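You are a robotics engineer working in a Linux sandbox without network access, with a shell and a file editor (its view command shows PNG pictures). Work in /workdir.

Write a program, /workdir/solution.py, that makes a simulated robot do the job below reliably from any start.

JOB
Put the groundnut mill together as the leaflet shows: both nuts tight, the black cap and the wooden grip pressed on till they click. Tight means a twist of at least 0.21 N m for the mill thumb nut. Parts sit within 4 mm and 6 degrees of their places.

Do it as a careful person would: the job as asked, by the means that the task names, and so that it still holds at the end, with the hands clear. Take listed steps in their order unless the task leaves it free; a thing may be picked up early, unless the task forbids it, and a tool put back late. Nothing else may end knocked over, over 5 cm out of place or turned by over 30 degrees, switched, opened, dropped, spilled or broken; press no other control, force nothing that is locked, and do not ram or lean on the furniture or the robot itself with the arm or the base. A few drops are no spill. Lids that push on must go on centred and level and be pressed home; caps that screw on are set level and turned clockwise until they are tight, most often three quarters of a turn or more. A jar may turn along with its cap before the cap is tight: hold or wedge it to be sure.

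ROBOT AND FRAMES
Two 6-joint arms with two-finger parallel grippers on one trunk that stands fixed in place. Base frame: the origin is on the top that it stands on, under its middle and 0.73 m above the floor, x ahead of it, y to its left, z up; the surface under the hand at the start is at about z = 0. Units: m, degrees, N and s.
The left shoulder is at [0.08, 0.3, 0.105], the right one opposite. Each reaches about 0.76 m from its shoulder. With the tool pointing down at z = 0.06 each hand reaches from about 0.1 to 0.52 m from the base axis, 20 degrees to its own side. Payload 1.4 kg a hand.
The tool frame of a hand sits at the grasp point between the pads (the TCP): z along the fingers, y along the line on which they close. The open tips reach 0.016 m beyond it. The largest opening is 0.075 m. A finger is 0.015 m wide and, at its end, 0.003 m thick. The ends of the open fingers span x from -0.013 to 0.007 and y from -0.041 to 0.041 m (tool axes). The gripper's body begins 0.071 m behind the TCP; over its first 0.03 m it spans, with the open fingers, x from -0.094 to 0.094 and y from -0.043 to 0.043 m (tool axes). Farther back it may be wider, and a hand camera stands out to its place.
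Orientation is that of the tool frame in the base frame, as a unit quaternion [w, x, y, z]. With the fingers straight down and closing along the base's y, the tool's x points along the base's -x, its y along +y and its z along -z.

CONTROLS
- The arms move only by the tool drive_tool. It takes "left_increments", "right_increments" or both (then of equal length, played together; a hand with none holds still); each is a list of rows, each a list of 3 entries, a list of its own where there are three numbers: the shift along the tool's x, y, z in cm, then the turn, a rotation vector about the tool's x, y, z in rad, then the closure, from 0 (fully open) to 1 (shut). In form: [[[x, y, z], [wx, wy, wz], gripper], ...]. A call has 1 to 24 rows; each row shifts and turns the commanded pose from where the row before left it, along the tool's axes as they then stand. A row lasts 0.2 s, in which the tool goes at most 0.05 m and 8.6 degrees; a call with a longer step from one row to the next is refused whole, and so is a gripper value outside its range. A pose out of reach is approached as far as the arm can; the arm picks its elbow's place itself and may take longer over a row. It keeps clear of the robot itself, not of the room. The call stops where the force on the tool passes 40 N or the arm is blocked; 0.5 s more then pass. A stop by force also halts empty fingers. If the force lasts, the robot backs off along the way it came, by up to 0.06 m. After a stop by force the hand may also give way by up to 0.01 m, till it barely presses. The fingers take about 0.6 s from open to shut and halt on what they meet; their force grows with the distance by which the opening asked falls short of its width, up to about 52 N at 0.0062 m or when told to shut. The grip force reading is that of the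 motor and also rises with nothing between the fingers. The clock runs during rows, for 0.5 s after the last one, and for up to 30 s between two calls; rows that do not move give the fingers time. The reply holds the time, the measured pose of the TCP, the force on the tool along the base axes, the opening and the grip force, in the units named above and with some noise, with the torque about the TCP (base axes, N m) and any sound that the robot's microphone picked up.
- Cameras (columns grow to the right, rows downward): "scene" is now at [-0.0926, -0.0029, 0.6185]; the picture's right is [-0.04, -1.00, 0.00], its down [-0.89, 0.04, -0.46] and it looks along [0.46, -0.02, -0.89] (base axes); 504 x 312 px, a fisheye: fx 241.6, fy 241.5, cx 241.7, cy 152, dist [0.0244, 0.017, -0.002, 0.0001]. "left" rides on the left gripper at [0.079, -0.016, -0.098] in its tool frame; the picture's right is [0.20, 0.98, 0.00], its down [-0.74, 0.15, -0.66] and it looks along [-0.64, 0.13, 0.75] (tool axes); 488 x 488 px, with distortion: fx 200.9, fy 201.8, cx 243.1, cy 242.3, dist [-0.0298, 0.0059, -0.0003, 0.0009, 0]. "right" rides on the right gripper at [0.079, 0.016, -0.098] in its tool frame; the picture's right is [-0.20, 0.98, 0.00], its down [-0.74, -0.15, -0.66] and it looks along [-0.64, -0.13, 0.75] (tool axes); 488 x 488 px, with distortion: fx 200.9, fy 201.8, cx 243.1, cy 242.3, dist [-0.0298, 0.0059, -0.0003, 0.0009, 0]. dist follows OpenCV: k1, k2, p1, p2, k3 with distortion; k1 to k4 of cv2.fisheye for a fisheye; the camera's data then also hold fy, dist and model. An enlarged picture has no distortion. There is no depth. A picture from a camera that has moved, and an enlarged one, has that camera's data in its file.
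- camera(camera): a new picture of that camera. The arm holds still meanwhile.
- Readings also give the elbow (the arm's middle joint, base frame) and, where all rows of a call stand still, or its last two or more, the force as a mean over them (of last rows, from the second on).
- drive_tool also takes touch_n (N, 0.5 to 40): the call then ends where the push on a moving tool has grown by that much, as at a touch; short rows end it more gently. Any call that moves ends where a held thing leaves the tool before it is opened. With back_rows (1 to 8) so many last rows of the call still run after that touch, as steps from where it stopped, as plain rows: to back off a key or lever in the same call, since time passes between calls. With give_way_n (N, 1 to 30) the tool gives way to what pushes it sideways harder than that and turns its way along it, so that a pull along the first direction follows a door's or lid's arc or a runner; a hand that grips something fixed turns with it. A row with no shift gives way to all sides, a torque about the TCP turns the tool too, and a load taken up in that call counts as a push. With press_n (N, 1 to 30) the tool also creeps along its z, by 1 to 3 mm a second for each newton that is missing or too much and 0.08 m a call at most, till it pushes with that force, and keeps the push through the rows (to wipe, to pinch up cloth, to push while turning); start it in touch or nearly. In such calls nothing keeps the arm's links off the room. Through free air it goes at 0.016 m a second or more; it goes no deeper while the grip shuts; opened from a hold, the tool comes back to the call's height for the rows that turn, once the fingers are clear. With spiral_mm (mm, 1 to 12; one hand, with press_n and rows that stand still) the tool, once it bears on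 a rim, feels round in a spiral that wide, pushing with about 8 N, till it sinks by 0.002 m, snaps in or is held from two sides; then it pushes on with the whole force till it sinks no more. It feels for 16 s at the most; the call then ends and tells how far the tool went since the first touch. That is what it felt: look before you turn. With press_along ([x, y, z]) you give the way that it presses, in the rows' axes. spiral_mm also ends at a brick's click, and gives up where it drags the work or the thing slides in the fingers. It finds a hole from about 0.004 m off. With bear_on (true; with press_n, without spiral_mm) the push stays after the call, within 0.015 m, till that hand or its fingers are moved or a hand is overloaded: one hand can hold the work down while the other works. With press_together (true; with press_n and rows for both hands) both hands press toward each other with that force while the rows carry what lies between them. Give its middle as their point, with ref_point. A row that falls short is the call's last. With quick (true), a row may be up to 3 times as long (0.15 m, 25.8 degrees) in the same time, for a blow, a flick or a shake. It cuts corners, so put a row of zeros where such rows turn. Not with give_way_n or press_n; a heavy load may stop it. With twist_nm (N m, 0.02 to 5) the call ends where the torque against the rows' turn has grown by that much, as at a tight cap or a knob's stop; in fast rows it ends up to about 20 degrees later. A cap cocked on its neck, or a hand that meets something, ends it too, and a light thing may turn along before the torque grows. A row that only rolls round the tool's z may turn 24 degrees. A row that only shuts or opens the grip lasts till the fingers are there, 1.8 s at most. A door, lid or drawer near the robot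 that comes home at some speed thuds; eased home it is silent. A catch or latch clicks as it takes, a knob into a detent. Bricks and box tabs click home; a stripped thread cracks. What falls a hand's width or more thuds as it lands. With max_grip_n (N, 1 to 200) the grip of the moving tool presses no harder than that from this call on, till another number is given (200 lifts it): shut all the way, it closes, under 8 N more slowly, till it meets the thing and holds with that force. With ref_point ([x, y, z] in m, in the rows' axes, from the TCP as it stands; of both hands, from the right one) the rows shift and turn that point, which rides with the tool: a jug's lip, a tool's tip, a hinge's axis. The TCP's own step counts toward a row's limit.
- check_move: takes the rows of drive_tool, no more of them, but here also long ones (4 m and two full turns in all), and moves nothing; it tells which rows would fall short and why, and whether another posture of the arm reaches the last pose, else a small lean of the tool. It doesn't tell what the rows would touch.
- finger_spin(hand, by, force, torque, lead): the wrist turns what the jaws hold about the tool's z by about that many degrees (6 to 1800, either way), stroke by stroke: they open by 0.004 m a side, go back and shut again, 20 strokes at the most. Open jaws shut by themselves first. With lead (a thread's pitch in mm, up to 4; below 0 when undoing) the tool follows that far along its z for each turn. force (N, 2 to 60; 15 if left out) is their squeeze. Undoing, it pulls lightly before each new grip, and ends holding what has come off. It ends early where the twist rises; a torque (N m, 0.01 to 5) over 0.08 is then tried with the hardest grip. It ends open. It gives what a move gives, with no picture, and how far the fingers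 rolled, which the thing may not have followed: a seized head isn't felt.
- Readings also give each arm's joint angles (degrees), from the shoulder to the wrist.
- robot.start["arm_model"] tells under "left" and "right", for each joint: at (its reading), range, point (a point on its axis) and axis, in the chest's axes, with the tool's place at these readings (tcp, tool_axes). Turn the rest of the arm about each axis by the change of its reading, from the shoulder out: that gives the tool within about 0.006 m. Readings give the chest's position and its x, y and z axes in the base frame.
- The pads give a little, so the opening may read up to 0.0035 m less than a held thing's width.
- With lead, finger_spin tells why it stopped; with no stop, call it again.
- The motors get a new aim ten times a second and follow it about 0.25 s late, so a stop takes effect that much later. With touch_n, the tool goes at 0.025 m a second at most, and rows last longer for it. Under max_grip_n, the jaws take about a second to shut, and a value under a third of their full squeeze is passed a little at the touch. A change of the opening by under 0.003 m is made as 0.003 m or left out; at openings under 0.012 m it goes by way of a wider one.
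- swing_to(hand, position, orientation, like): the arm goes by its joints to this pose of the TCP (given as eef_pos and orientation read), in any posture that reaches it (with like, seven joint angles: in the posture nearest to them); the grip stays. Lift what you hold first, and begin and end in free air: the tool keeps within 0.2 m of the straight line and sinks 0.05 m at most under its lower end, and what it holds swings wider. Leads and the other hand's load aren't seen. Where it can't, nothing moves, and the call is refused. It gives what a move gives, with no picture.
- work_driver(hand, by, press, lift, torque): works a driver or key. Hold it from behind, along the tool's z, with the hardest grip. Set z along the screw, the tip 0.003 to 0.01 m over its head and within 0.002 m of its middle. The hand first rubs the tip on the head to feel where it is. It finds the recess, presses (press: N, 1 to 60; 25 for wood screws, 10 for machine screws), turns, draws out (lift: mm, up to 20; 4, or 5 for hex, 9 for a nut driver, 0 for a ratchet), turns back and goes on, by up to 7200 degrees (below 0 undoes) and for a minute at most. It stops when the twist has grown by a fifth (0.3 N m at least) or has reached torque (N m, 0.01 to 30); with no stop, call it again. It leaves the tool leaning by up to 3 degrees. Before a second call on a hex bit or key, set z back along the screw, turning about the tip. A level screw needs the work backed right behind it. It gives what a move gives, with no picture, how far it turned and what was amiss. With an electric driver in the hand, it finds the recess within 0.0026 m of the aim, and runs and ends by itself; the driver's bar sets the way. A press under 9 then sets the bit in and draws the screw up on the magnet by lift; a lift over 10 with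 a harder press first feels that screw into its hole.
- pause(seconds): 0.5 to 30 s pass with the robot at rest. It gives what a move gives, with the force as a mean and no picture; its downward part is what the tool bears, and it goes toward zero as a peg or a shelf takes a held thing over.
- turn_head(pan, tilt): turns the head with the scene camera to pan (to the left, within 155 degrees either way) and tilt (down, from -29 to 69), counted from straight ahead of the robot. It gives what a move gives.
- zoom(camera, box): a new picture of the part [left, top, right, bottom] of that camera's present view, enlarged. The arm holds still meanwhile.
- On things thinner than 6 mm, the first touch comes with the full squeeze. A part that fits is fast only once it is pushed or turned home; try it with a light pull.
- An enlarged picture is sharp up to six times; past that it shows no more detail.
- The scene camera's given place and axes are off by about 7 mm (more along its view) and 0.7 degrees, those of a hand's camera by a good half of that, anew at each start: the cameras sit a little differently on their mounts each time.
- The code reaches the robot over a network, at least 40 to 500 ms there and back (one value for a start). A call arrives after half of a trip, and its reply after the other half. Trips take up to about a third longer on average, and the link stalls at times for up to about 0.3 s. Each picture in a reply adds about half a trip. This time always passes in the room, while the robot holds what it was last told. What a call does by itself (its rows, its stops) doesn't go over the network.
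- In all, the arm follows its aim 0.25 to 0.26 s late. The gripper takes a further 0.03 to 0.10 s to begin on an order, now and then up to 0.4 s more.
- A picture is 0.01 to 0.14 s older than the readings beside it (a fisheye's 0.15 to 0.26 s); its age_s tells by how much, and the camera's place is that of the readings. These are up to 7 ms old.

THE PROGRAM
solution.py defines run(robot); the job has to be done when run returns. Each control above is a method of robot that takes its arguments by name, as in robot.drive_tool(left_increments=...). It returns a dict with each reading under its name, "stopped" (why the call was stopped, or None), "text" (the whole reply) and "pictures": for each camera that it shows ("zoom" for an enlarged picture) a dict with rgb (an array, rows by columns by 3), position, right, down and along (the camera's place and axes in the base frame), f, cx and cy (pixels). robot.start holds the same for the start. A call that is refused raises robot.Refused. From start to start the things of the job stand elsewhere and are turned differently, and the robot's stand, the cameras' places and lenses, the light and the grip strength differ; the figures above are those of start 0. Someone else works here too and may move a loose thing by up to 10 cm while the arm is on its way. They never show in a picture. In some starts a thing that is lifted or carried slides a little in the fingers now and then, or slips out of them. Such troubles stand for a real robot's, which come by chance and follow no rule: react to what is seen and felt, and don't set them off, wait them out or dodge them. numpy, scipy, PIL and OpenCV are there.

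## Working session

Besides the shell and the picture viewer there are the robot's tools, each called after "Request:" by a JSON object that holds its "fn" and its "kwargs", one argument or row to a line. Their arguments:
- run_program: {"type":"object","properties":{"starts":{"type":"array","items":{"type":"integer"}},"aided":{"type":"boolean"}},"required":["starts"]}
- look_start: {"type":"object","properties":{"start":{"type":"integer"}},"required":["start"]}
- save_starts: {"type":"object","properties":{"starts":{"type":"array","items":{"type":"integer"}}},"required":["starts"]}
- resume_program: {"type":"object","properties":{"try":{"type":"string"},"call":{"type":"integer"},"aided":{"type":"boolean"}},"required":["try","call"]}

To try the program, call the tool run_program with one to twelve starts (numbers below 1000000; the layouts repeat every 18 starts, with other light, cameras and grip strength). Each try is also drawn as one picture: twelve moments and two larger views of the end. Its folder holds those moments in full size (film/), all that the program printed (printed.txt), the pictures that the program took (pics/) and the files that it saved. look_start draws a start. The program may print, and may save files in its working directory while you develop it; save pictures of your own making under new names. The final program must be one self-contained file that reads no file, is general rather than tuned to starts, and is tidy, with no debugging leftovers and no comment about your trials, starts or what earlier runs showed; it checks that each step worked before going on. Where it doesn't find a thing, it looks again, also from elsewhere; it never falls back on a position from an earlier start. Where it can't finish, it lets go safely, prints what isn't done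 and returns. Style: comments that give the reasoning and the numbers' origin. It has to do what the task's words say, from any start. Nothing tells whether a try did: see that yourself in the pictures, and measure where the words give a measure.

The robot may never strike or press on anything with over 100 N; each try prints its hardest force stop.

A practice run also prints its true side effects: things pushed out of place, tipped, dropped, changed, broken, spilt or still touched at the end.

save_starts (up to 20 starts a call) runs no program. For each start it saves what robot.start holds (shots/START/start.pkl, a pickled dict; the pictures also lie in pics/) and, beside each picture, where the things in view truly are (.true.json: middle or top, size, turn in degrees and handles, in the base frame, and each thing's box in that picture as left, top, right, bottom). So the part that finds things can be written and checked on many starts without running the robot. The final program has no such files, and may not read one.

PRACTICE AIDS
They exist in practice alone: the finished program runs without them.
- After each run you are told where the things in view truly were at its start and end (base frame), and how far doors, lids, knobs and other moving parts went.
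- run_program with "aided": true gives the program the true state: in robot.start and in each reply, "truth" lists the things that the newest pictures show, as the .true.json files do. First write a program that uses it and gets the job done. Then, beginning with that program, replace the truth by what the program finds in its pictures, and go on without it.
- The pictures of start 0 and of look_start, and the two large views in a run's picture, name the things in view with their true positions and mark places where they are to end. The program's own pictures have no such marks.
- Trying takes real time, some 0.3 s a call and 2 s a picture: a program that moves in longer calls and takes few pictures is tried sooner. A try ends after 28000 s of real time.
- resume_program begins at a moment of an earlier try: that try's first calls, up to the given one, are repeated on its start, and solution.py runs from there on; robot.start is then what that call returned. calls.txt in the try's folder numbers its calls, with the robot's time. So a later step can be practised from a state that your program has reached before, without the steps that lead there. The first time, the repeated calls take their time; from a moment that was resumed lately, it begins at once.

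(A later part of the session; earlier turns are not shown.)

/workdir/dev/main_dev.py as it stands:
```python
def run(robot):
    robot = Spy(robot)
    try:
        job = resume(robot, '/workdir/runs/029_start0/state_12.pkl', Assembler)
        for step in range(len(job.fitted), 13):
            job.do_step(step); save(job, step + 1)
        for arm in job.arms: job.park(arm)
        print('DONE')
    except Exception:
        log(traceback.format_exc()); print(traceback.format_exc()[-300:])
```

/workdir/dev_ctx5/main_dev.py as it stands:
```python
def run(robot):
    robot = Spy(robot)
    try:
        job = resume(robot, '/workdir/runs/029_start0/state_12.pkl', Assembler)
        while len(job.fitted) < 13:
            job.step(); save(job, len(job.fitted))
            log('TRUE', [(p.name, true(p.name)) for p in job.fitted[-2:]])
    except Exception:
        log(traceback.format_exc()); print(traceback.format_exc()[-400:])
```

Request:
{"fn": "resume_program", "kwargs": {
  "try": "029_start0",
  "call": 695,
  "aided": true
}}

```text
start 0: the program ran to its end; ended at 1497 s after 81 calls; force stops 0; side effects: none; picture: runs/032_start0/film.png
truly, at the start (base frame, m): paste bowl middle [0.405, 0.283, 0.017], turned -98.0 degrees; mill spindle middle [0.418, -0.19, 0.1], turned -92.0 degrees; lower burr middle [0.153, -0.037, 0.008], turned 146.0 degrees; upper burr middle [0.243, -0.178, 0.011], turned -37.0 degrees; feed worm middle [0.384, -0.265, 0.017], turned 147.0 degrees; mill hopper middle [0.219, 0.271, 0.026], turned -176.0 degrees; bridge bar middle [0.127, 0.089, 0.007], turned 143.0 degrees; spacer collar middle [0.243, -0.285, 0.015], turned 36.0 degrees; mill crank middle [0.477, 0.083, 0.021], turned 99.0 degrees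; mill thumb nut middle [0.346, -0.145, 0.01], turned -18.0 degrees; mill thumb nut middle [0.45, -0.318, 0.01], turned 32.0 degrees; spindle cap middle [0.256, -0.098, 0.01], turned -14.0 degrees; crank grip middle [0.603, -0.266, 0.014], turned -25.0 degrees; little burner cap middle [0.425, -0.385, 0.008], turned -90.0 degrees; spindle holder middle [0.418, -0.19, 0.023], turned -92.0 degrees; burner crown middle [0.425, -0.48, 0.011], turned -90.0 degrees
truly, at the end (base frame, m): paste bowl middle [0.355, 0.021, 0.047], turned -128.0 degrees; mill spindle middle [0.355, 0.02, 0.124], turned -31.0 degrees; lower burr middle [0.355, 0.02, 0.07], turned 177.0 degrees; upper burr middle [0.355, 0.02, 0.088], turned -9.0 degrees; feed worm middle [0.355, 0.02, 0.115], turned 141.0 degrees; mill hopper middle [0.355, 0.021, 0.12], turned 90.0 degrees; bridge bar middle [0.355, 0.02, 0.153], turned 90.0 degrees; spacer collar middle [0.355, 0.019, 0.175], turned 75.0 degrees; mill crank middle [0.353, -0.027, 0.209], turned -91.0 degrees; mill thumb nut middle [0.355, -0.052, 0.169], turned -42.0 degrees; mill thumb nut middle [0.355, 0.092, 0.169], turned 48.0 degrees; spindle cap middle [0.354, 0.018, 0.216], turned -2.0 degrees; crank grip middle [0.353, -0.075, 0.229], turned 168.0 degrees
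DONE
```

```bash
cd /workdir; ls; ls dev; wc -l dev/p*.py dev/harness.py dev/main_dev.py; cat runs/032_start0/log.txt | cut -c1-220 | tail -60
```

```text
__pycache__
dev
dev_ctx5
pics
runs
shots
solution.py
start0
build.sh
dbg.py
err.pkl
exp2.py
exp3.py
expA.py
expB.py
expC.py
explib.py
harness.py
kin0.py
layouts.pkl
layouts_old.pkl
lg
log005.pkl
log006.pkl
main_dev.py
main_x.py
models0.py
mont.py
off.py
p1_geom.py
p2_vision.py
p3_models.py
p4_kin.py
p5_find.py
p6_arm.py
p7_plan.py
p8_table.py
p9_plan.py
pa_handle.py
pb_job.py
pf.py
pfit.py
pic
s1.py
s10.py
s11.py
s12.py
s2.py
s3.py
s4.py
s5.py
s6.py
s7.py
s8.py
s9.py
t1.py
t10.py
t11.py
t12.py
t13.py
t2.py
t20.py
t21.py
t22.py
t23.py
t24.py
t25.py
t3.py
t30.py
t31.py
t32.py
t33.py
t34.py
t35.py
t36.py
t4.py
t40.py
t41.py
t42.py
t43.py
t44.py
t5.py
t6.py
t7.py
t8.py
t9.py
vw.py
   263 dev/p1_geom.py
   185 dev/p2_vision.py
    92 dev/p3_models.py
    89 dev/p4_kin.py
   137 dev/p5_find.py
   201 dev/p6_arm.py
   166 dev/p7_plan.py
   293 dev/p8_table.py
   180 dev/p9_plan.py
   230 dev/pa_handle.py
   285 dev/pb_job.py
     8 dev/pf.py
    45 dev/pfit.py
   127 dev/harness.py
    10 dev/main_dev.py
  2311 total
[754]    drive r 3  [ 329.2 -105.7  231.8] F [-4 -2 -1] M [-0.06  0.03  0.  ] o 74.8 g 0  
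[754]    sag [-0.05  0.92  0.17  1.98  0.12 -0.01] q [ 10.1  110.37 145.91 -47.11  71.62 -79.73]
[755]     get_bearings stand sup 0.64 d [-0.57  0.64  0.32] r [ 0.05 -0.05  0.15]
[755]    learn right [ 1.17 -0.46 -0.42  3.73 -1.61 -2.7 ] [15.36 -4.13 -4.18] [ 0.02  0.02 -0.12]
[756]     see_handle peg sup 0.56 d [ 0.25 -0.27 -0.19] r [-0.04 -0.    0.1 ]
[756]     see_handle peg sup 0.56 d [ 0.26 -0.23 -0.21] r [-0.05  0.01  6.08]
[756]     see_handle peg sup 0.30 d [ 0.17  0.64 -0.14] r [ 0.06  0.54 -0.14]
[756]   HANDLE [ 2.34  0.31 29.61] [ 0.15  2.56 -0.57] [353, -27, 209] yaw -91 tilt 3
[757]    drive r 3  [333.1 -96.1 231.6] F [-5 -1  0] M [ 0.03  0.03 -0.03] o 74.8 g 0  
[757]    sag [-0.11  1.32  0.04  2.85  0.25 -0.18] q [ 11.78 107.57 144.17 -47.98  71.49 -79.57]
[758]     get_bearings stand sup 0.63 d [-0.25 -0.04 -0.14] r [ 0.02 -0.   -0.02]
[758]    learn right [ 1.16 -0.47 -0.43  3.74 -1.61 -2.7 ] [15.56 -4.09 -4.07] [ 0.    0.01 -0.12]
[759]     see_handle peg sup 0.58 d [-0.32  0.48  0.27] r [ 0.08 -0.01  0.1 ]
[759]     see_handle peg sup 0.58 d [-0.3   0.52  0.27] r [ 0.08 -0.01  6.08]
[759]     see_handle peg sup 0.29 d [-0.86  2.67  1.31] r [ 0.57  0.17 -1.43]
[759]   HANDLE [ 0.07 -0.22 19.83] [ 0.15  2.64 -0.49] [353, -27, 209] yaw -91 tilt 3
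[760]    drive r 3  [334.4 -87.4 234.8] F [-5 -1 -2] M [ 0.04 -0.04 -0.02] o 74.8 g 0  
[760]    sag [-0.01  0.09  0.58  0.15  0.37  0.45] q [ 13.33 107.03 142.13 -45.28  71.37 -80.2 ]
[761]     get_bearings stand sup 0.64 d [ 0.01 -0.09 -0.08] r [ 0.03 -0.04  0.17]
[761]    learn right [ 1.14 -0.47 -0.41  3.73 -1.62 -2.71] [15.46 -3.86 -3.9 ] [-0.02  0.14 -0.09]
[762]     see_handle peg sup 0.59 d [ 0.06  1.65 -0.13] r [-0.78  0.39  0.21]
[762]     see_handle peg sup 0.59 d [ 0.08  1.66 -0.13] r [-0.76  0.43  6.2 ]
[762]     see_handle peg sup 0.59 d [ 0.05  1.63 -0.13] r [-0.8   0.35 -5.77]
[762]   HANDLE [ 0.73  1.09 12.66] [-0.25  1.86 -0.27] [354, -25, 209] yaw -91 tilt 2
[763]    drive r 3  [335.2 -84.6 231.6] F [-5 -2  0] M [-0.04  0.08  0.  ] o 74.8 g 0  
[763]    sag [-0.04  0.4   0.52 -0.    0.29  0.73] q [ 13.76 106.11 141.84 -45.13  71.45 -80.48]
[764]     get_bearings stand sup 0.64 d [ 0.03 -0.05 -0.15] r [0.02 0.02 0.04]
[764]    learn right [ 1.13 -0.47 -0.42  3.73 -1.62 -2.71] [15.38 -3.76 -3.78] [-0.05  0.17 -0.1 ]
[765]     see_handle peg sup 0.59 d [ 0.15 -1.52  0.18] r [ 0.84  0.   -0.25]
[765]     see_handle peg sup 0.59 d [ 0.16 -1.49  0.18] r [ 0.84 -0.03  5.73]
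[765]     see_handle peg sup 0.29 d [-0.83 -4.31  0.93] r [ 1.32 -1.91  1.36]
[765]   HANDLE [ 0.51 -1.11  7.98] [-0.24  2.71 -0.51] [353, -27, 209] yaw -91 tilt 3
[766]    drive r 3  [335.5 -85.8 232.7] F [ 3  1 -1] M [-0.03  0.09 -0.02] o 74.8 g 0  
[766]    sag [-0.16  0.81  0.75  0.25  0.22  0.72] q [ 13.52 106.23 141.88 -45.38  71.52 -80.47]
[767]     get_bearings stand sup 0.64 d [ 0.88 -1.15  0.47] r [-0.   -0.06 -0.21]
[767]    learn right [ 1.17 -0.42 -0.36  3.73 -1.61 -2.69] [14.9  -2.76 -4.1 ] [-0.05  0.01 -0.07]
[768]     see_handle peg sup 0.59 d [-0.03  0.14 -0.22] r [-0.09  0.   -0.02]
[768]     see_handle peg sup 0.59 d [-0.01  0.16 -0.22] r [-0.09  0.01  5.96]
[768]     see_handle peg sup 0.59 d [-0.05  0.12 -0.23] r [-0.1  -0.01 -6.  ]
[768]   HANDLE [ 0.62 -0.23  8.07] [-0.24  2.62 -0.54] [353, -27, 209] yaw -91 tilt 3
[768]    sag [-0.36  0.78  0.8   0.52  0.51  0.45] q [ 13.72 106.26 141.83 -45.65  71.23 -80.2 ]
[769]    drive r 1  [335.4 -85.9 232.4] F [4 2 0] M [-0.18  0.12 -0.04] o 70.4 g 52  heard: snap
[769]    sag [-0.2   0.56  0.7  -0.31  0.41  1.08] q [ 13.56 106.48 141.93 -44.82  71.33 -80.82]
[770]     get_bearings stand sup 0.64 d [ 0.09 -0.1   0.02] r [ 0.02  0.   -0.02]
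[770]    learn right [ 1.17 -0.42 -0.36  3.73 -1.6  -2.69] [14.86 -2.67 -4.11] [-0.06 -0.01 -0.07]
[771]     see_handle peg sup 0.55 d [-0.19  0.38  0.08] r [ 0.13 -0.01 -0.07]
[771]     see_handle peg sup 0.55 d [-0.17  0.39  0.07] r [ 0.13 -0.02  5.92]
[771]     see_handle peg sup 0.55 d [-0.2   0.37  0.07] r [ 0.13 -0.03 -6.05]
[771]   HANDLE [ 0.57 -0.7   8.39] [-0.23  2.75 -0.6 ] [353, -27, 209] yaw -91 tilt 3
[772]    drive r 3  [335.2 -85.2 232.1] F [-6 -3 -2] M [-0.27  0.    0.  ] o 70.4 g 52  
[772]    sag [-0.25  0.27  0.34 -0.13  0.36  1.06] q [ 13.68 106.3  141.91 -45.    71.38 -80.8 ]
[773]    drive r 1  [335.3 -85.5 232. ] F [ 1 -2 -1] M [0.   0.02 0.01] o 75.0 g 0  
[773]    sag [-0.17  0.27  0.35 -0.12  0.29  0.87] q [ 13.6  106.3  141.9  -45.01  71.45 -80.62]
[774]    drive r 7  [ 325.3 -123.9  227.5] F [4 2 1] M [0.   0.14 0.02] o 75.0 g 0  
[774]    sag [-0.51  0.71  0.42  0.67  0.08  0.52] q [  6.67 114.52 149.08 -45.8   71.66 -80.27]
[774] #### saved 13 cpu 22
[775]    drive r 24  [ 297.7 -294.6  525.9] F [-1  1 -5] M [-0.07 -0.11  0.03] o 75.0 g 0  
[776]    drive r 3  [ 288.8 -299.   529.9] F [ 0 -1 -4] M [-0.05 -0.12  0.03] o 75.0 g 0  
[776]    sag [-0.64 -1.52 -1.5   2.09  0.24  0.49] q [  0.13 132.23  76.72  40.08  -0.16   1.43]
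[776] travel right q [  0. 132.  77.  40.  -0.   1.] t 3.1
```

```bash
cd /workdir/dev; cat p1_geom.py p2_vision.py
```

```text
import numpy as np
import cv2
from scipy.optimize import least_squares
from scipy.sparse.csgraph import dijkstra
from scipy.spatial import ConvexHull, cKDTree
from scipy.spatial.transform import Rotation

# ----------------------------------------------------------------------------
# Poses are 4 x 4 matrices. Lengths are metres; MM and DEG make numbers legible.
# ----------------------------------------------------------------------------
MM, DEG = 1e-3, np.pi / 180
UP = np.array([0.0, 0.0, 1.0])


def unit(v):
    v = np.asarray(v, float)
    return v / np.maximum(np.linalg.norm(v, axis=-1, keepdims=True), 1e-12)


def length(v):
    return float(np.linalg.norm(v))


def wrap(angle, period=2 * np.pi):
    return (angle + period / 2) % period - period / 2


def turn(vector):
    return cv2.Rodrigues(np.asarray(vector, float))[0]


def turn_of(matrix):
    return Rotation.from_matrix(matrix[:3, :3]).as_rotvec()


def pose(place=(0, 0, 0), axes=None):
    T = np.eye(4)
    T[:3, 3] = place
    if axes is not None:
        T[:3, :3] = axes
    return T


def upright(place, yaw=0.0):
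    return pose(place, turn(UP * yaw))


def inverse(T):
    return pose(-T[:3, :3].T @ T[:3, 3], T[:3, :3].T)


def carry(T, points):
    return np.asarray(points, float) @ T[:3, :3].T + T[:3, 3]


def shifted(T, by):
    return pose(T[:3, 3] + by, T[:3, :3])


def turned_about(T, vector, point):
    R = turn(vector)
    return pose(R @ (T[:3, 3] - point) + point, R @ T[:3, :3])


def yaw_of(T):
    return float(np.arctan2(T[1, 0], T[0, 0]))


def angle_between(a, b):
    return float(np.arctan2(length(np.cross(a, b)), np.dot(a, b)))


def swing(a, b):
    """The shortest turn that takes direction a to direction b."""
    return unit(np.cross(a, b)) * angle_between(a, b)


def around(points, margin):
    """The points, each moved by a margin in all six directions."""
    return np.vstack([points + margin * way for way in np.vstack([np.eye(3), -np.eye(3)])])


def blend(A, B, share):
    return pose(A[:3, 3] + share * (B[:3, 3] - A[:3, 3]),
                A[:3, :3] @ turn(share * turn_of(inverse(A) @ B)))


# ----------------------------------------------------------------------------
# Solids. Each gives what a ray meets first, and points on its edges as seen
# from an eye, `spacing` radians apart.
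# ----------------------------------------------------------------------------
def line_points(a, b, step):
    n = max(int(round(length(b - a) / step)), 1)
    share = (np.arange(n)[:, None] + 0.5) / n
    return a + share * (b - a), np.tile(unit(b - a), (n, 1))


class Lathe:
    """A turned solid. The profile lists (radius, height) in mm; a third entry
    of 0 marks a rounded corner, which shows no edge of its own."""

    def __init__(self, profile, at=(0, 0), colour=None, outline=True):
        self.r = np.array([p[0] for p in profile]) * MM
        self.z = np.array([p[1] for p in profile]) * MM
        self.sharp = [len(p) < 3 or p[2] for p in profile]
        self.at = np.array([at[0], at[1], 0]) * MM
        self.colour, self.outline = colour, outline

    def hull(self):
        a = np.arange(12) * np.pi / 6
        return np.vstack([np.c_[r * np.cos(a), r * np.sin(a), 0 * a + z]
                          for r, z in zip(self.r, self.z)]) + self.at

    def skin(self, step):
        rings = []
        for r0, z0, r1, z1 in zip(self.r, self.z, self.r[1:], self.z[1:]):
            for share in np.linspace(0, 1, int(np.hypot(r1 - r0, z1 - z0) / step) + 2):
                r, z = r0 + share * (r1 - r0), z0 + share * (z1 - z0)
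                a = np.linspace(0, 2 * np.pi, int(2 * np.pi * r / step) + 3)[1:]
                rings.append(np.c_[r * np.cos(a), r * np.sin(a), 0 * a + z])
        return np.vstack(rings) + self.at

    def edges(self, eye, spacing):
        found, step = [], spacing * length(self.at + self.z.mean() * UP - eye)
        for r, z, sharp in zip(self.r, self.z, self.sharp):
            if sharp and r > 0:
                n = max(int(2 * np.pi * r / step), 12)
                a = (np.arange(n) + 0.5) * 2 * np.pi / n
                found.append((np.c_[r * np.cos(a), r * np.sin(a), 0 * a + z] + self.at,
                              np.c_[-np.sin(a), np.cos(a), 0 * a]))
        e = eye - self.at
        for r0, z0, r1, z1 in zip(self.r, self.z, self.r[1:], self.z[1:]):
            if z1 <= z0 or not self.outline:
                continue  # flats and bores have no outline
            # A cone's outline is where its tangent plane holds the eye.
            c = (r0 + (r1 - r0) * (e[2] - z0) / (z1 - z0)) / max(np.hypot(e[0], e[1]), 1e-9)
            if abs(c) < 1:
                for a in np.arctan2(e[1], e[0]) + np.array([-1, 1]) * np.arccos(c):
                    out = np.array([np.cos(a), np.sin(a), 0])
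                    found.append(line_points(self.at + r0 * out + z0 * UP,
                                             self.at + r1 * out + z1 * UP, step))
        return found

    def hit(self, origin, rays):
        """Distance along each unit ray to the surface (inf for a miss)."""
        o = origin - self.at
        best = np.full(len(rays), np.inf)
        dz, flat = rays[:, 2], rays[:, 0] ** 2 + rays[:, 1] ** 2
        across, start = rays[:, :2] @ o[:2], o[0] ** 2 + o[1] ** 2
        with np.errstate(all="ignore"):
            for r0, z0, r1, z1 in zip(self.r, self.z, self.r[1:], self.z[1:]):
                if z0 == z1:
                    t = (z0 - o[2]) / dz
                    rr = start + 2 * t * across + t * t * flat
                    ok = (t > 0) & (rr >= min(r0, r1) ** 2) & (rr <= max(r0, r1) ** 2)
                    best = np.where(ok & (t < best), t, best)
                    continue
                k = (r1 - r0) / (z1 - z0)
                m = r0 + k * (o[2] - z0)
                a, b = flat - (k * dz) ** 2, across - m * k * dz
                root = np.sqrt(b * b - a * (start - m * m))
                for t in ((-b - root) / a, (-b + root) / a):
                    z = o[2] + t * dz
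                    ok = (t > 0) & (z >= min(z0, z1)) & (z <= max(z0, z1))
                    best = np.where(ok & (t < best), t, best)
        return best


class Block:
    """A convex solid between two polygons with corresponding corners (mm)."""

    def __init__(self, bottom, top, colour=None, posts=True):
        self.bottom, self.top = np.array(bottom, float) * MM, np.array(top, float) * MM
        self.colour, self.posts = colour, posts
        b, t, n = self.bottom, self.top, len(bottom)
        faces = [b[:3], t[:3]] + [(b[i], b[(i + 1) % n], t[i]) for i in range(n)]
        normals = unit([np.cross(f[1] - f[0], f[2] - f[0]) for f in faces])
        inward = np.array([f[0] for f in faces]) - self.hull().mean(0)
        self.normals = normals * np.sign(np.sum(normals * inward, 1))[:, None]
        self.limits = (self.hull() @ self.normals.T).max(0)

    def hull(self):
        return np.vstack([self.bottom, self.top])

    def skin(self, step):
        middle = self.top.mean(0)
        rings = []
        for a, b in ((self.bottom, self.top), (self.top, 0 * self.top + middle)):
            count = int(np.linalg.norm(b - a, axis=1).max() / step) + 2
            rings += [a + share * (b - a) for share in np.linspace(0, 1, count)]
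        return np.vstack([np.linspace(p, q, int(length(q - p) / step) + 2)
                          for ring in rings for p, q in zip(ring, np.roll(ring, 1, 0))])

    def edges(self, eye, spacing):
        b, t, n, step = self.bottom, self.top, len(self.top), spacing * length(self.hull().mean(0) - eye)
        lines = [(ring[i], ring[(i + 1) % n]) for ring in (b, t) for i in range(n)]
        if self.posts:
            lines += list(zip(b, t))
        return [line_points(p, q, step) for p, q in lines]

    def hit(self, origin, rays):
        speed = rays @ self.normals.T
        with np.errstate(all="ignore"):
            t = (self.limits - self.normals @ origin) / speed
        enter = np.where(speed < 0, t, -np.inf).max(1)
        leave = np.where(speed > 0, t, np.inf).min(1)
        return np.where((enter < leave) & (enter > 0), enter, np.inf)


class Placed:
    """Solids at a pose within a larger model."""

    def __init__(self, solids, T):
        self.solids, self.T = solids, T

    def hull(self):
        return carry(self.T, hull_of(self.solids))

    def edges(self, eye, spacing):
        return [(carry(self.T, points), along @ self.T[:3, :3].T) for solid in self.solids
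                for points, along in solid.edges(carry(inverse(self.T), eye), spacing)]

    def hit(self, origin, rays):
        return first_hit([(self.solids, self.T)], origin, rays)


def prism(outline, z0, z1, colour=None, **how):
    return Block([(x, y, z0) for x, y in outline], [(x, y, z1) for x, y in outline], colour, **how)


def box(x0, x1, y0, y1, z0, z1, colour=None, **how):
    return prism([(x0, y0), (x1, y0), (x1, y1), (x0, y1)], z0, z1, colour, **how)


def rounded(half_x, half_y, radius):
    return [(sx * (half_x - radius) + radius * np.cos(a), sy * (half_y - radius) + radius * np.sin(a))
            for k, (sx, sy) in enumerate([(1, 1), (-1, 1), (-1, -1), (1, -1)])
            for a in (k + np.linspace(0, 1, 4)) * np.pi / 2]


def hexagon(flats, at=(0, 0)):
    a = np.arange(6) * np.pi / 3
    return np.c_[np.cos(a), np.sin(a)] * flats / np.sqrt(3) + at


def first_hit(scene, eye, rays):
    """Distance along rays to a scene, which is a list of (solids, pose)."""
    best = np.full(len(rays), np.inf)
    for solids, T in scene:
        origin, local = carry(inverse(T), eye), rays @ T[:3, :3]
        for solid in solids:
            best = np.minimum(best, solid.hit(origin, local))
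    return best


def hull_of(solids):
    return np.vstack([solid.hull() for solid in solids])


def skin_of(solids, step):
    """Points on the solids' surfaces, about one to a cube of side `step`."""
    points = np.vstack([solid.skin(step) for solid in solids])
    return points[np.unique(np.round(points / (0.7 * step)), axis=0, return_index=True)[1]]


# ----------------------------------------------------------------------------
# Pictures, and fitting a model's edges to them.
# ----------------------------------------------------------------------------
class View:
    """A picture with its camera. eye is the camera's pose (right, down, along)."""

    def __init__(self, picture, eye=None):
        self.rgb = np.asarray(picture["rgb"])
        self.height, self.width = self.rgb.shape[:2]
        self.focal = np.array([picture["f"], picture.get("fy", picture["f"])], float)
        self.centre = np.array([picture["cx"], picture["cy"]], float)
        self.model, self.dist = picture.get("model"), picture.get("dist")
        axes = np.array([picture["right"], picture["down"], picture["along"]], float).T
        u, _, vt = np.linalg.svd(axes)
        self.eye = pose(picture["position"], u @ vt) if eye is None else eye
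        # Logarithms make an edge as strong in shade as in bright light.
        self.log = cv2.GaussianBlur(np.log(self.rgb.astype(np.float32) + 12), (0, 0), 0.8)

    def project(self, points):
        c = carry(inverse(self.eye), np.atleast_2d(points))
        xy = c[..., :2] / np.maximum(c[..., 2:], 1e-3)
        rr = np.sum(xy * xy, -1, keepdims=True) if self.model else None
        if self.model == "fisheye":
            a = np.arctan(np.sqrt(rr))
            xy = unit(xy) * a * (1 + sum(k * a ** (2 * i + 2) for i, k in enumerate(self.dist)))
        elif self.model:
            k1, k2, p1, p2 = self.dist[:4]
            x, y, rr = xy[:, :1], xy[:, 1:], np.minimum(rr, 4.0)
            xy = xy * (1 + k1 * rr + k2 * rr * rr) + np.hstack(
                [2 * p1 * x * y + p2 * (rr + 2 * x * x), p1 * (rr + 2 * y * y) + 2 * p2 * x * y])
        return xy * self.focal + self.centre

    def inside(self, pixels, margin=0):
        return np.all((pixels >= margin) & (pixels <= np.array([self.width, self.height]) - 1 - margin), -1)

    def box_around(self, points):
        """A square box for zoom that holds the points, as far as the picture goes."""
        pixels = np.clip(self.project(points), 0, [self.width, self.height])
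        side = int(np.clip(np.ptp(pixels, axis=0).max(), 84, self.height))  # 84 px: six times enlarged
        corner = (pixels.min(0) + pixels.max(0) - side) / 2
        left, top = np.clip(corner, 0, [self.width - side, self.height - side]).astype(int).tolist()
        return [left, top, left + side, top + side]

    def pick(self, image, pixels, beyond):
        """The image's values at the nearest pixels; `beyond` outside of it."""
        column = np.clip(pixels[..., 0] + 0.5, 0, self.width - 1).astype(int)
        row = np.clip(pixels[..., 1] + 0.5, 0, self.height - 1).astype(int)
        return np.where(self.inside(pixels), image[row, column], beyond)

    def sample(self, image, pixels):
        pixels = np.asarray(pixels, np.float32)
        return cv2.remap(image, pixels[..., 0], pixels[..., 1], cv2.INTER_LINEAR,
                         borderMode=cv2.BORDER_REPLICATE)


def visible_edges(view, solids, T, others, spacing=5.0):
    """Points on the edges that the view shows of a model at T, with their
    directions, about `spacing` pixels apart."""
    eye = view.eye[:3, 3]
    local_eye = carry(inverse(T), eye)
    found = [edge for solid in solids for edge in solid.edges(local_eye, spacing / view.focal[0])]
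    points = carry(T, np.vstack([p for p, _ in found]))
    along = np.vstack([d for _, d in found]) @ T[:3, :3].T
    keep = view.inside(view.project(points), 3) & ((points - eye) @ view.eye[:3, 2] > 0.02)
    points, along = points[keep], along[keep]
    far = np.linalg.norm(points - eye, axis=1)
    keep = first_hit([(solids, T)] + list(others), eye, unit(points - eye)) > far - 0.7 * MM
    return points[keep], along[keep]


def edge_normals(view, points, along):
    pixels = view.project(points)
    tangent = unit(view.project(points + 0.2 * MM * along) - pixels)
    return pixels, tangent, np.c_[-tangent[:, 1], tangent[:, 0]]


def edge_profiles(view, pixels, tangent, normal, reach):
    """How much like an edge (0 to 1) the picture is at each whole pixel up to
    `reach` along each normal, and that edge's offset to a fraction of a pixel."""
    offsets = np.arange(-reach - 2, reach + 3, dtype=float)
    line = pixels[:, None] + offsets[None, :, None] * normal[:, None]
    strips = [view.sample(view.log, line + s * tangent[:, None]) for s in (-1.5, 0, 1.5)]
    mean = sum(strips) / 3
    across = np.linalg.norm(mean[:, 2:] - mean[:, :-2], axis=2) / 2
    lengthwise = np.linalg.norm(strips[2] - strips[0], axis=2)[:, 2:-2] / 3
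    left, mid, right = across[:, :-2], across[:, 1:-1], across[:, 2:]
    peak = (mid > left) & (mid >= right)
    fine = offsets[2:-2] + np.where(peak, (right - left) / (2 * (2 * mid - left - right) + 1e-9), 0)
    # Sensor grain gives slopes of about 0.015 a pixel; clear edges 0.05 and more.
    strength = mid ** 2 / (mid ** 2 + 0.04 ** 2 + (2 * lengthwise) ** 2)
    return np.where(peak, strength, 0), fine


def fit(views, solids, T, others=(), spread=(5 * MM, 3 * DEG), prior=None, reach=4 * MM, pivot=None):
    """Moves the model from T until its edges lie on the pictures' edges.

    Each edge point is drawn to the picture's edges within a window that
    narrows from `reach` to about a pixel. `spread` is how far the model may
    plausibly be from `prior`: shift and turn, each one number or one for each
    axis of the frame, about `pivot` (else the model's middle). Returns the pose, the share of the edges that the
    pictures bear out, and the covariance (shift, turn) about the model's middle."""
    prior = T if prior is None else prior
    hull = hull_of(solids)
    middle = (hull.min(0) + hull.max(0)) / 2 if pivot is None else pivot
    stiffness = np.diag(1 / np.r_[np.ones(3) * spread[0], np.ones(3) * spread[1]] ** 2)
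    support, H = 0.0, stiffness
    for stage in range(7):
        gathered = []
        centre = carry(T, middle)
        for view in views:
            points, along = visible_edges(view, solids, T, others)
            if len(points) < 5:
                continue
            pixels, tangent, normal = edge_normals(view, points, along)
            scale = view.focal[0] / length(points.mean(0) - view.eye[:3, 3])
            window = max(reach * scale * 0.55 ** stage if stage < 5 else 0, 1.2)
            strength, offset = edge_profiles(view, pixels, tangent, normal, int(min(2 * window + 2, 60)))
            slope = np.stack([np.sum((view.project(points + 1e-4 * e) - pixels) * normal, 1) / 1e-4
                              for e in np.eye(3)], 1)
            gathered.append((np.hstack([slope, np.cross(points - centre, slope)]), strength, offset, window))
        if not gathered:
            return T, 0.0, np.linalg.inv(stiffness)
        away = np.r_[centre - carry(prior, middle), turn_of(T @ inverse(prior))]
        step = np.zeros(6)
        for _ in range(5):
            H, g, borne = stiffness.copy(), -stiffness @ (away + step), []
            for J, strength, offset, window in gathered:
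                miss = offset - (J @ step)[:, None]
                pull = strength * np.exp(-0.5 * (miss / window) ** 2)
                total = pull.sum(1) + 0.15  # the 0.15 stands for "no edge here"
                # Neighbouring points err alike, so each counts as 2 px off at best.
                weight = pull.sum(1) / total / (4 + window ** 2)
                H += J.T @ (J * weight[:, None])
                g += J.T @ ((pull * miss).sum(1) / total / (4 + window ** 2))
                borne.append(pull.max(1))
            step += np.linalg.solve(H, g)
        support = float(np.concatenate(borne).mean())
        T = shifted(turned_about(T, step[3:], centre), step[:3])
    return T, support, np.linalg.inv(H)


def edge_support(view, solids, T, others):
    """The share of a model's visible edges that the picture shows where they should be."""
    points, along = visible_edges(view, solids, T, others)
    if len(points) < 5:
        return 0.0
    return float(edge_profiles(view, *edge_normals(view, points, along), 2)[0].max(1).mean())


def slide_to_edges(view, solids, T, others, reach):
    """Slides the model across the view, by up to `reach`, to where its edges
    match best. Returns the pose there and the match (0 to 1)."""
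    depth = (carry(T, hull_of(solids).mean(0)) - view.eye[:3, 3]) @ view.eye[:3, 2]
    points, along = visible_edges(view, solids, T, others, spacing=8)
    if len(points) < 8:
        return T, 0.0
    pixels, _, normal = edge_normals(view, points, along)
    span = reach * view.focal[0] / depth
    stride = max(span / 24, 1.0)
    soft = cv2.GaussianBlur(view.log, (0, 0), 0.7 * stride)
    slopes = [cv2.Sobel(soft, -1, 1 - i, i) * (stride + 1) / 16 for i in (0, 1)]
    steps = np.arange(-span, span + stride / 2, stride)
    shifts = np.stack(np.meshgrid(steps, steps), -1).reshape(-1, 2)
    at = pixels + shifts[:, None]
    gx, gy = (view.sample(slope, at) for slope in slopes)
    across = np.sum((gx * normal[:, :1] + gy * normal[:, 1:]) ** 2, 2)
    lengthwise = np.sum((gy * normal[:, :1] - gx * normal[:, 1:]) ** 2, 2)
    match = (across / (across + 0.04 ** 2 + 4 * lengthwise)).mean(1)
    best = int(np.argmax(match))
    return shifted(T, view.eye[:3, :2] @ (shifts[best] * depth / view.focal)), float(match[best])


def locate(view, solids, T, others, spread, reach, pivot=None, wide=False):
    """Fits a model that may be up to `reach` from T: across the view, and if the
    search is `wide`, along it too. Returns its pose and support."""
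    hull = carry(T, hull_of(solids))
    line = hull.mean(0) - view.eye[:3, 3]
    # Depths are so close together that the model's outline moves by about 1.5 mm from one to the next.
    count = int(reach / length(line) * np.ptp(hull, axis=0).max() / (3 * MM)) + 1 if wide else 0
    slid = sorted((slide_to_edges(view, solids, shifted(T, unit(line) * reach * n / max(count, 1)), others, reach)
                   for n in range(-count, count + 1)), key=lambda start: -start[1])
    return max((fit([view], solids, start, others, spread, T, 3 * MM, pivot)[:2]
                for start in [T] + [start for start, _ in slid[:3]]), key=lambda f: f[1])
```

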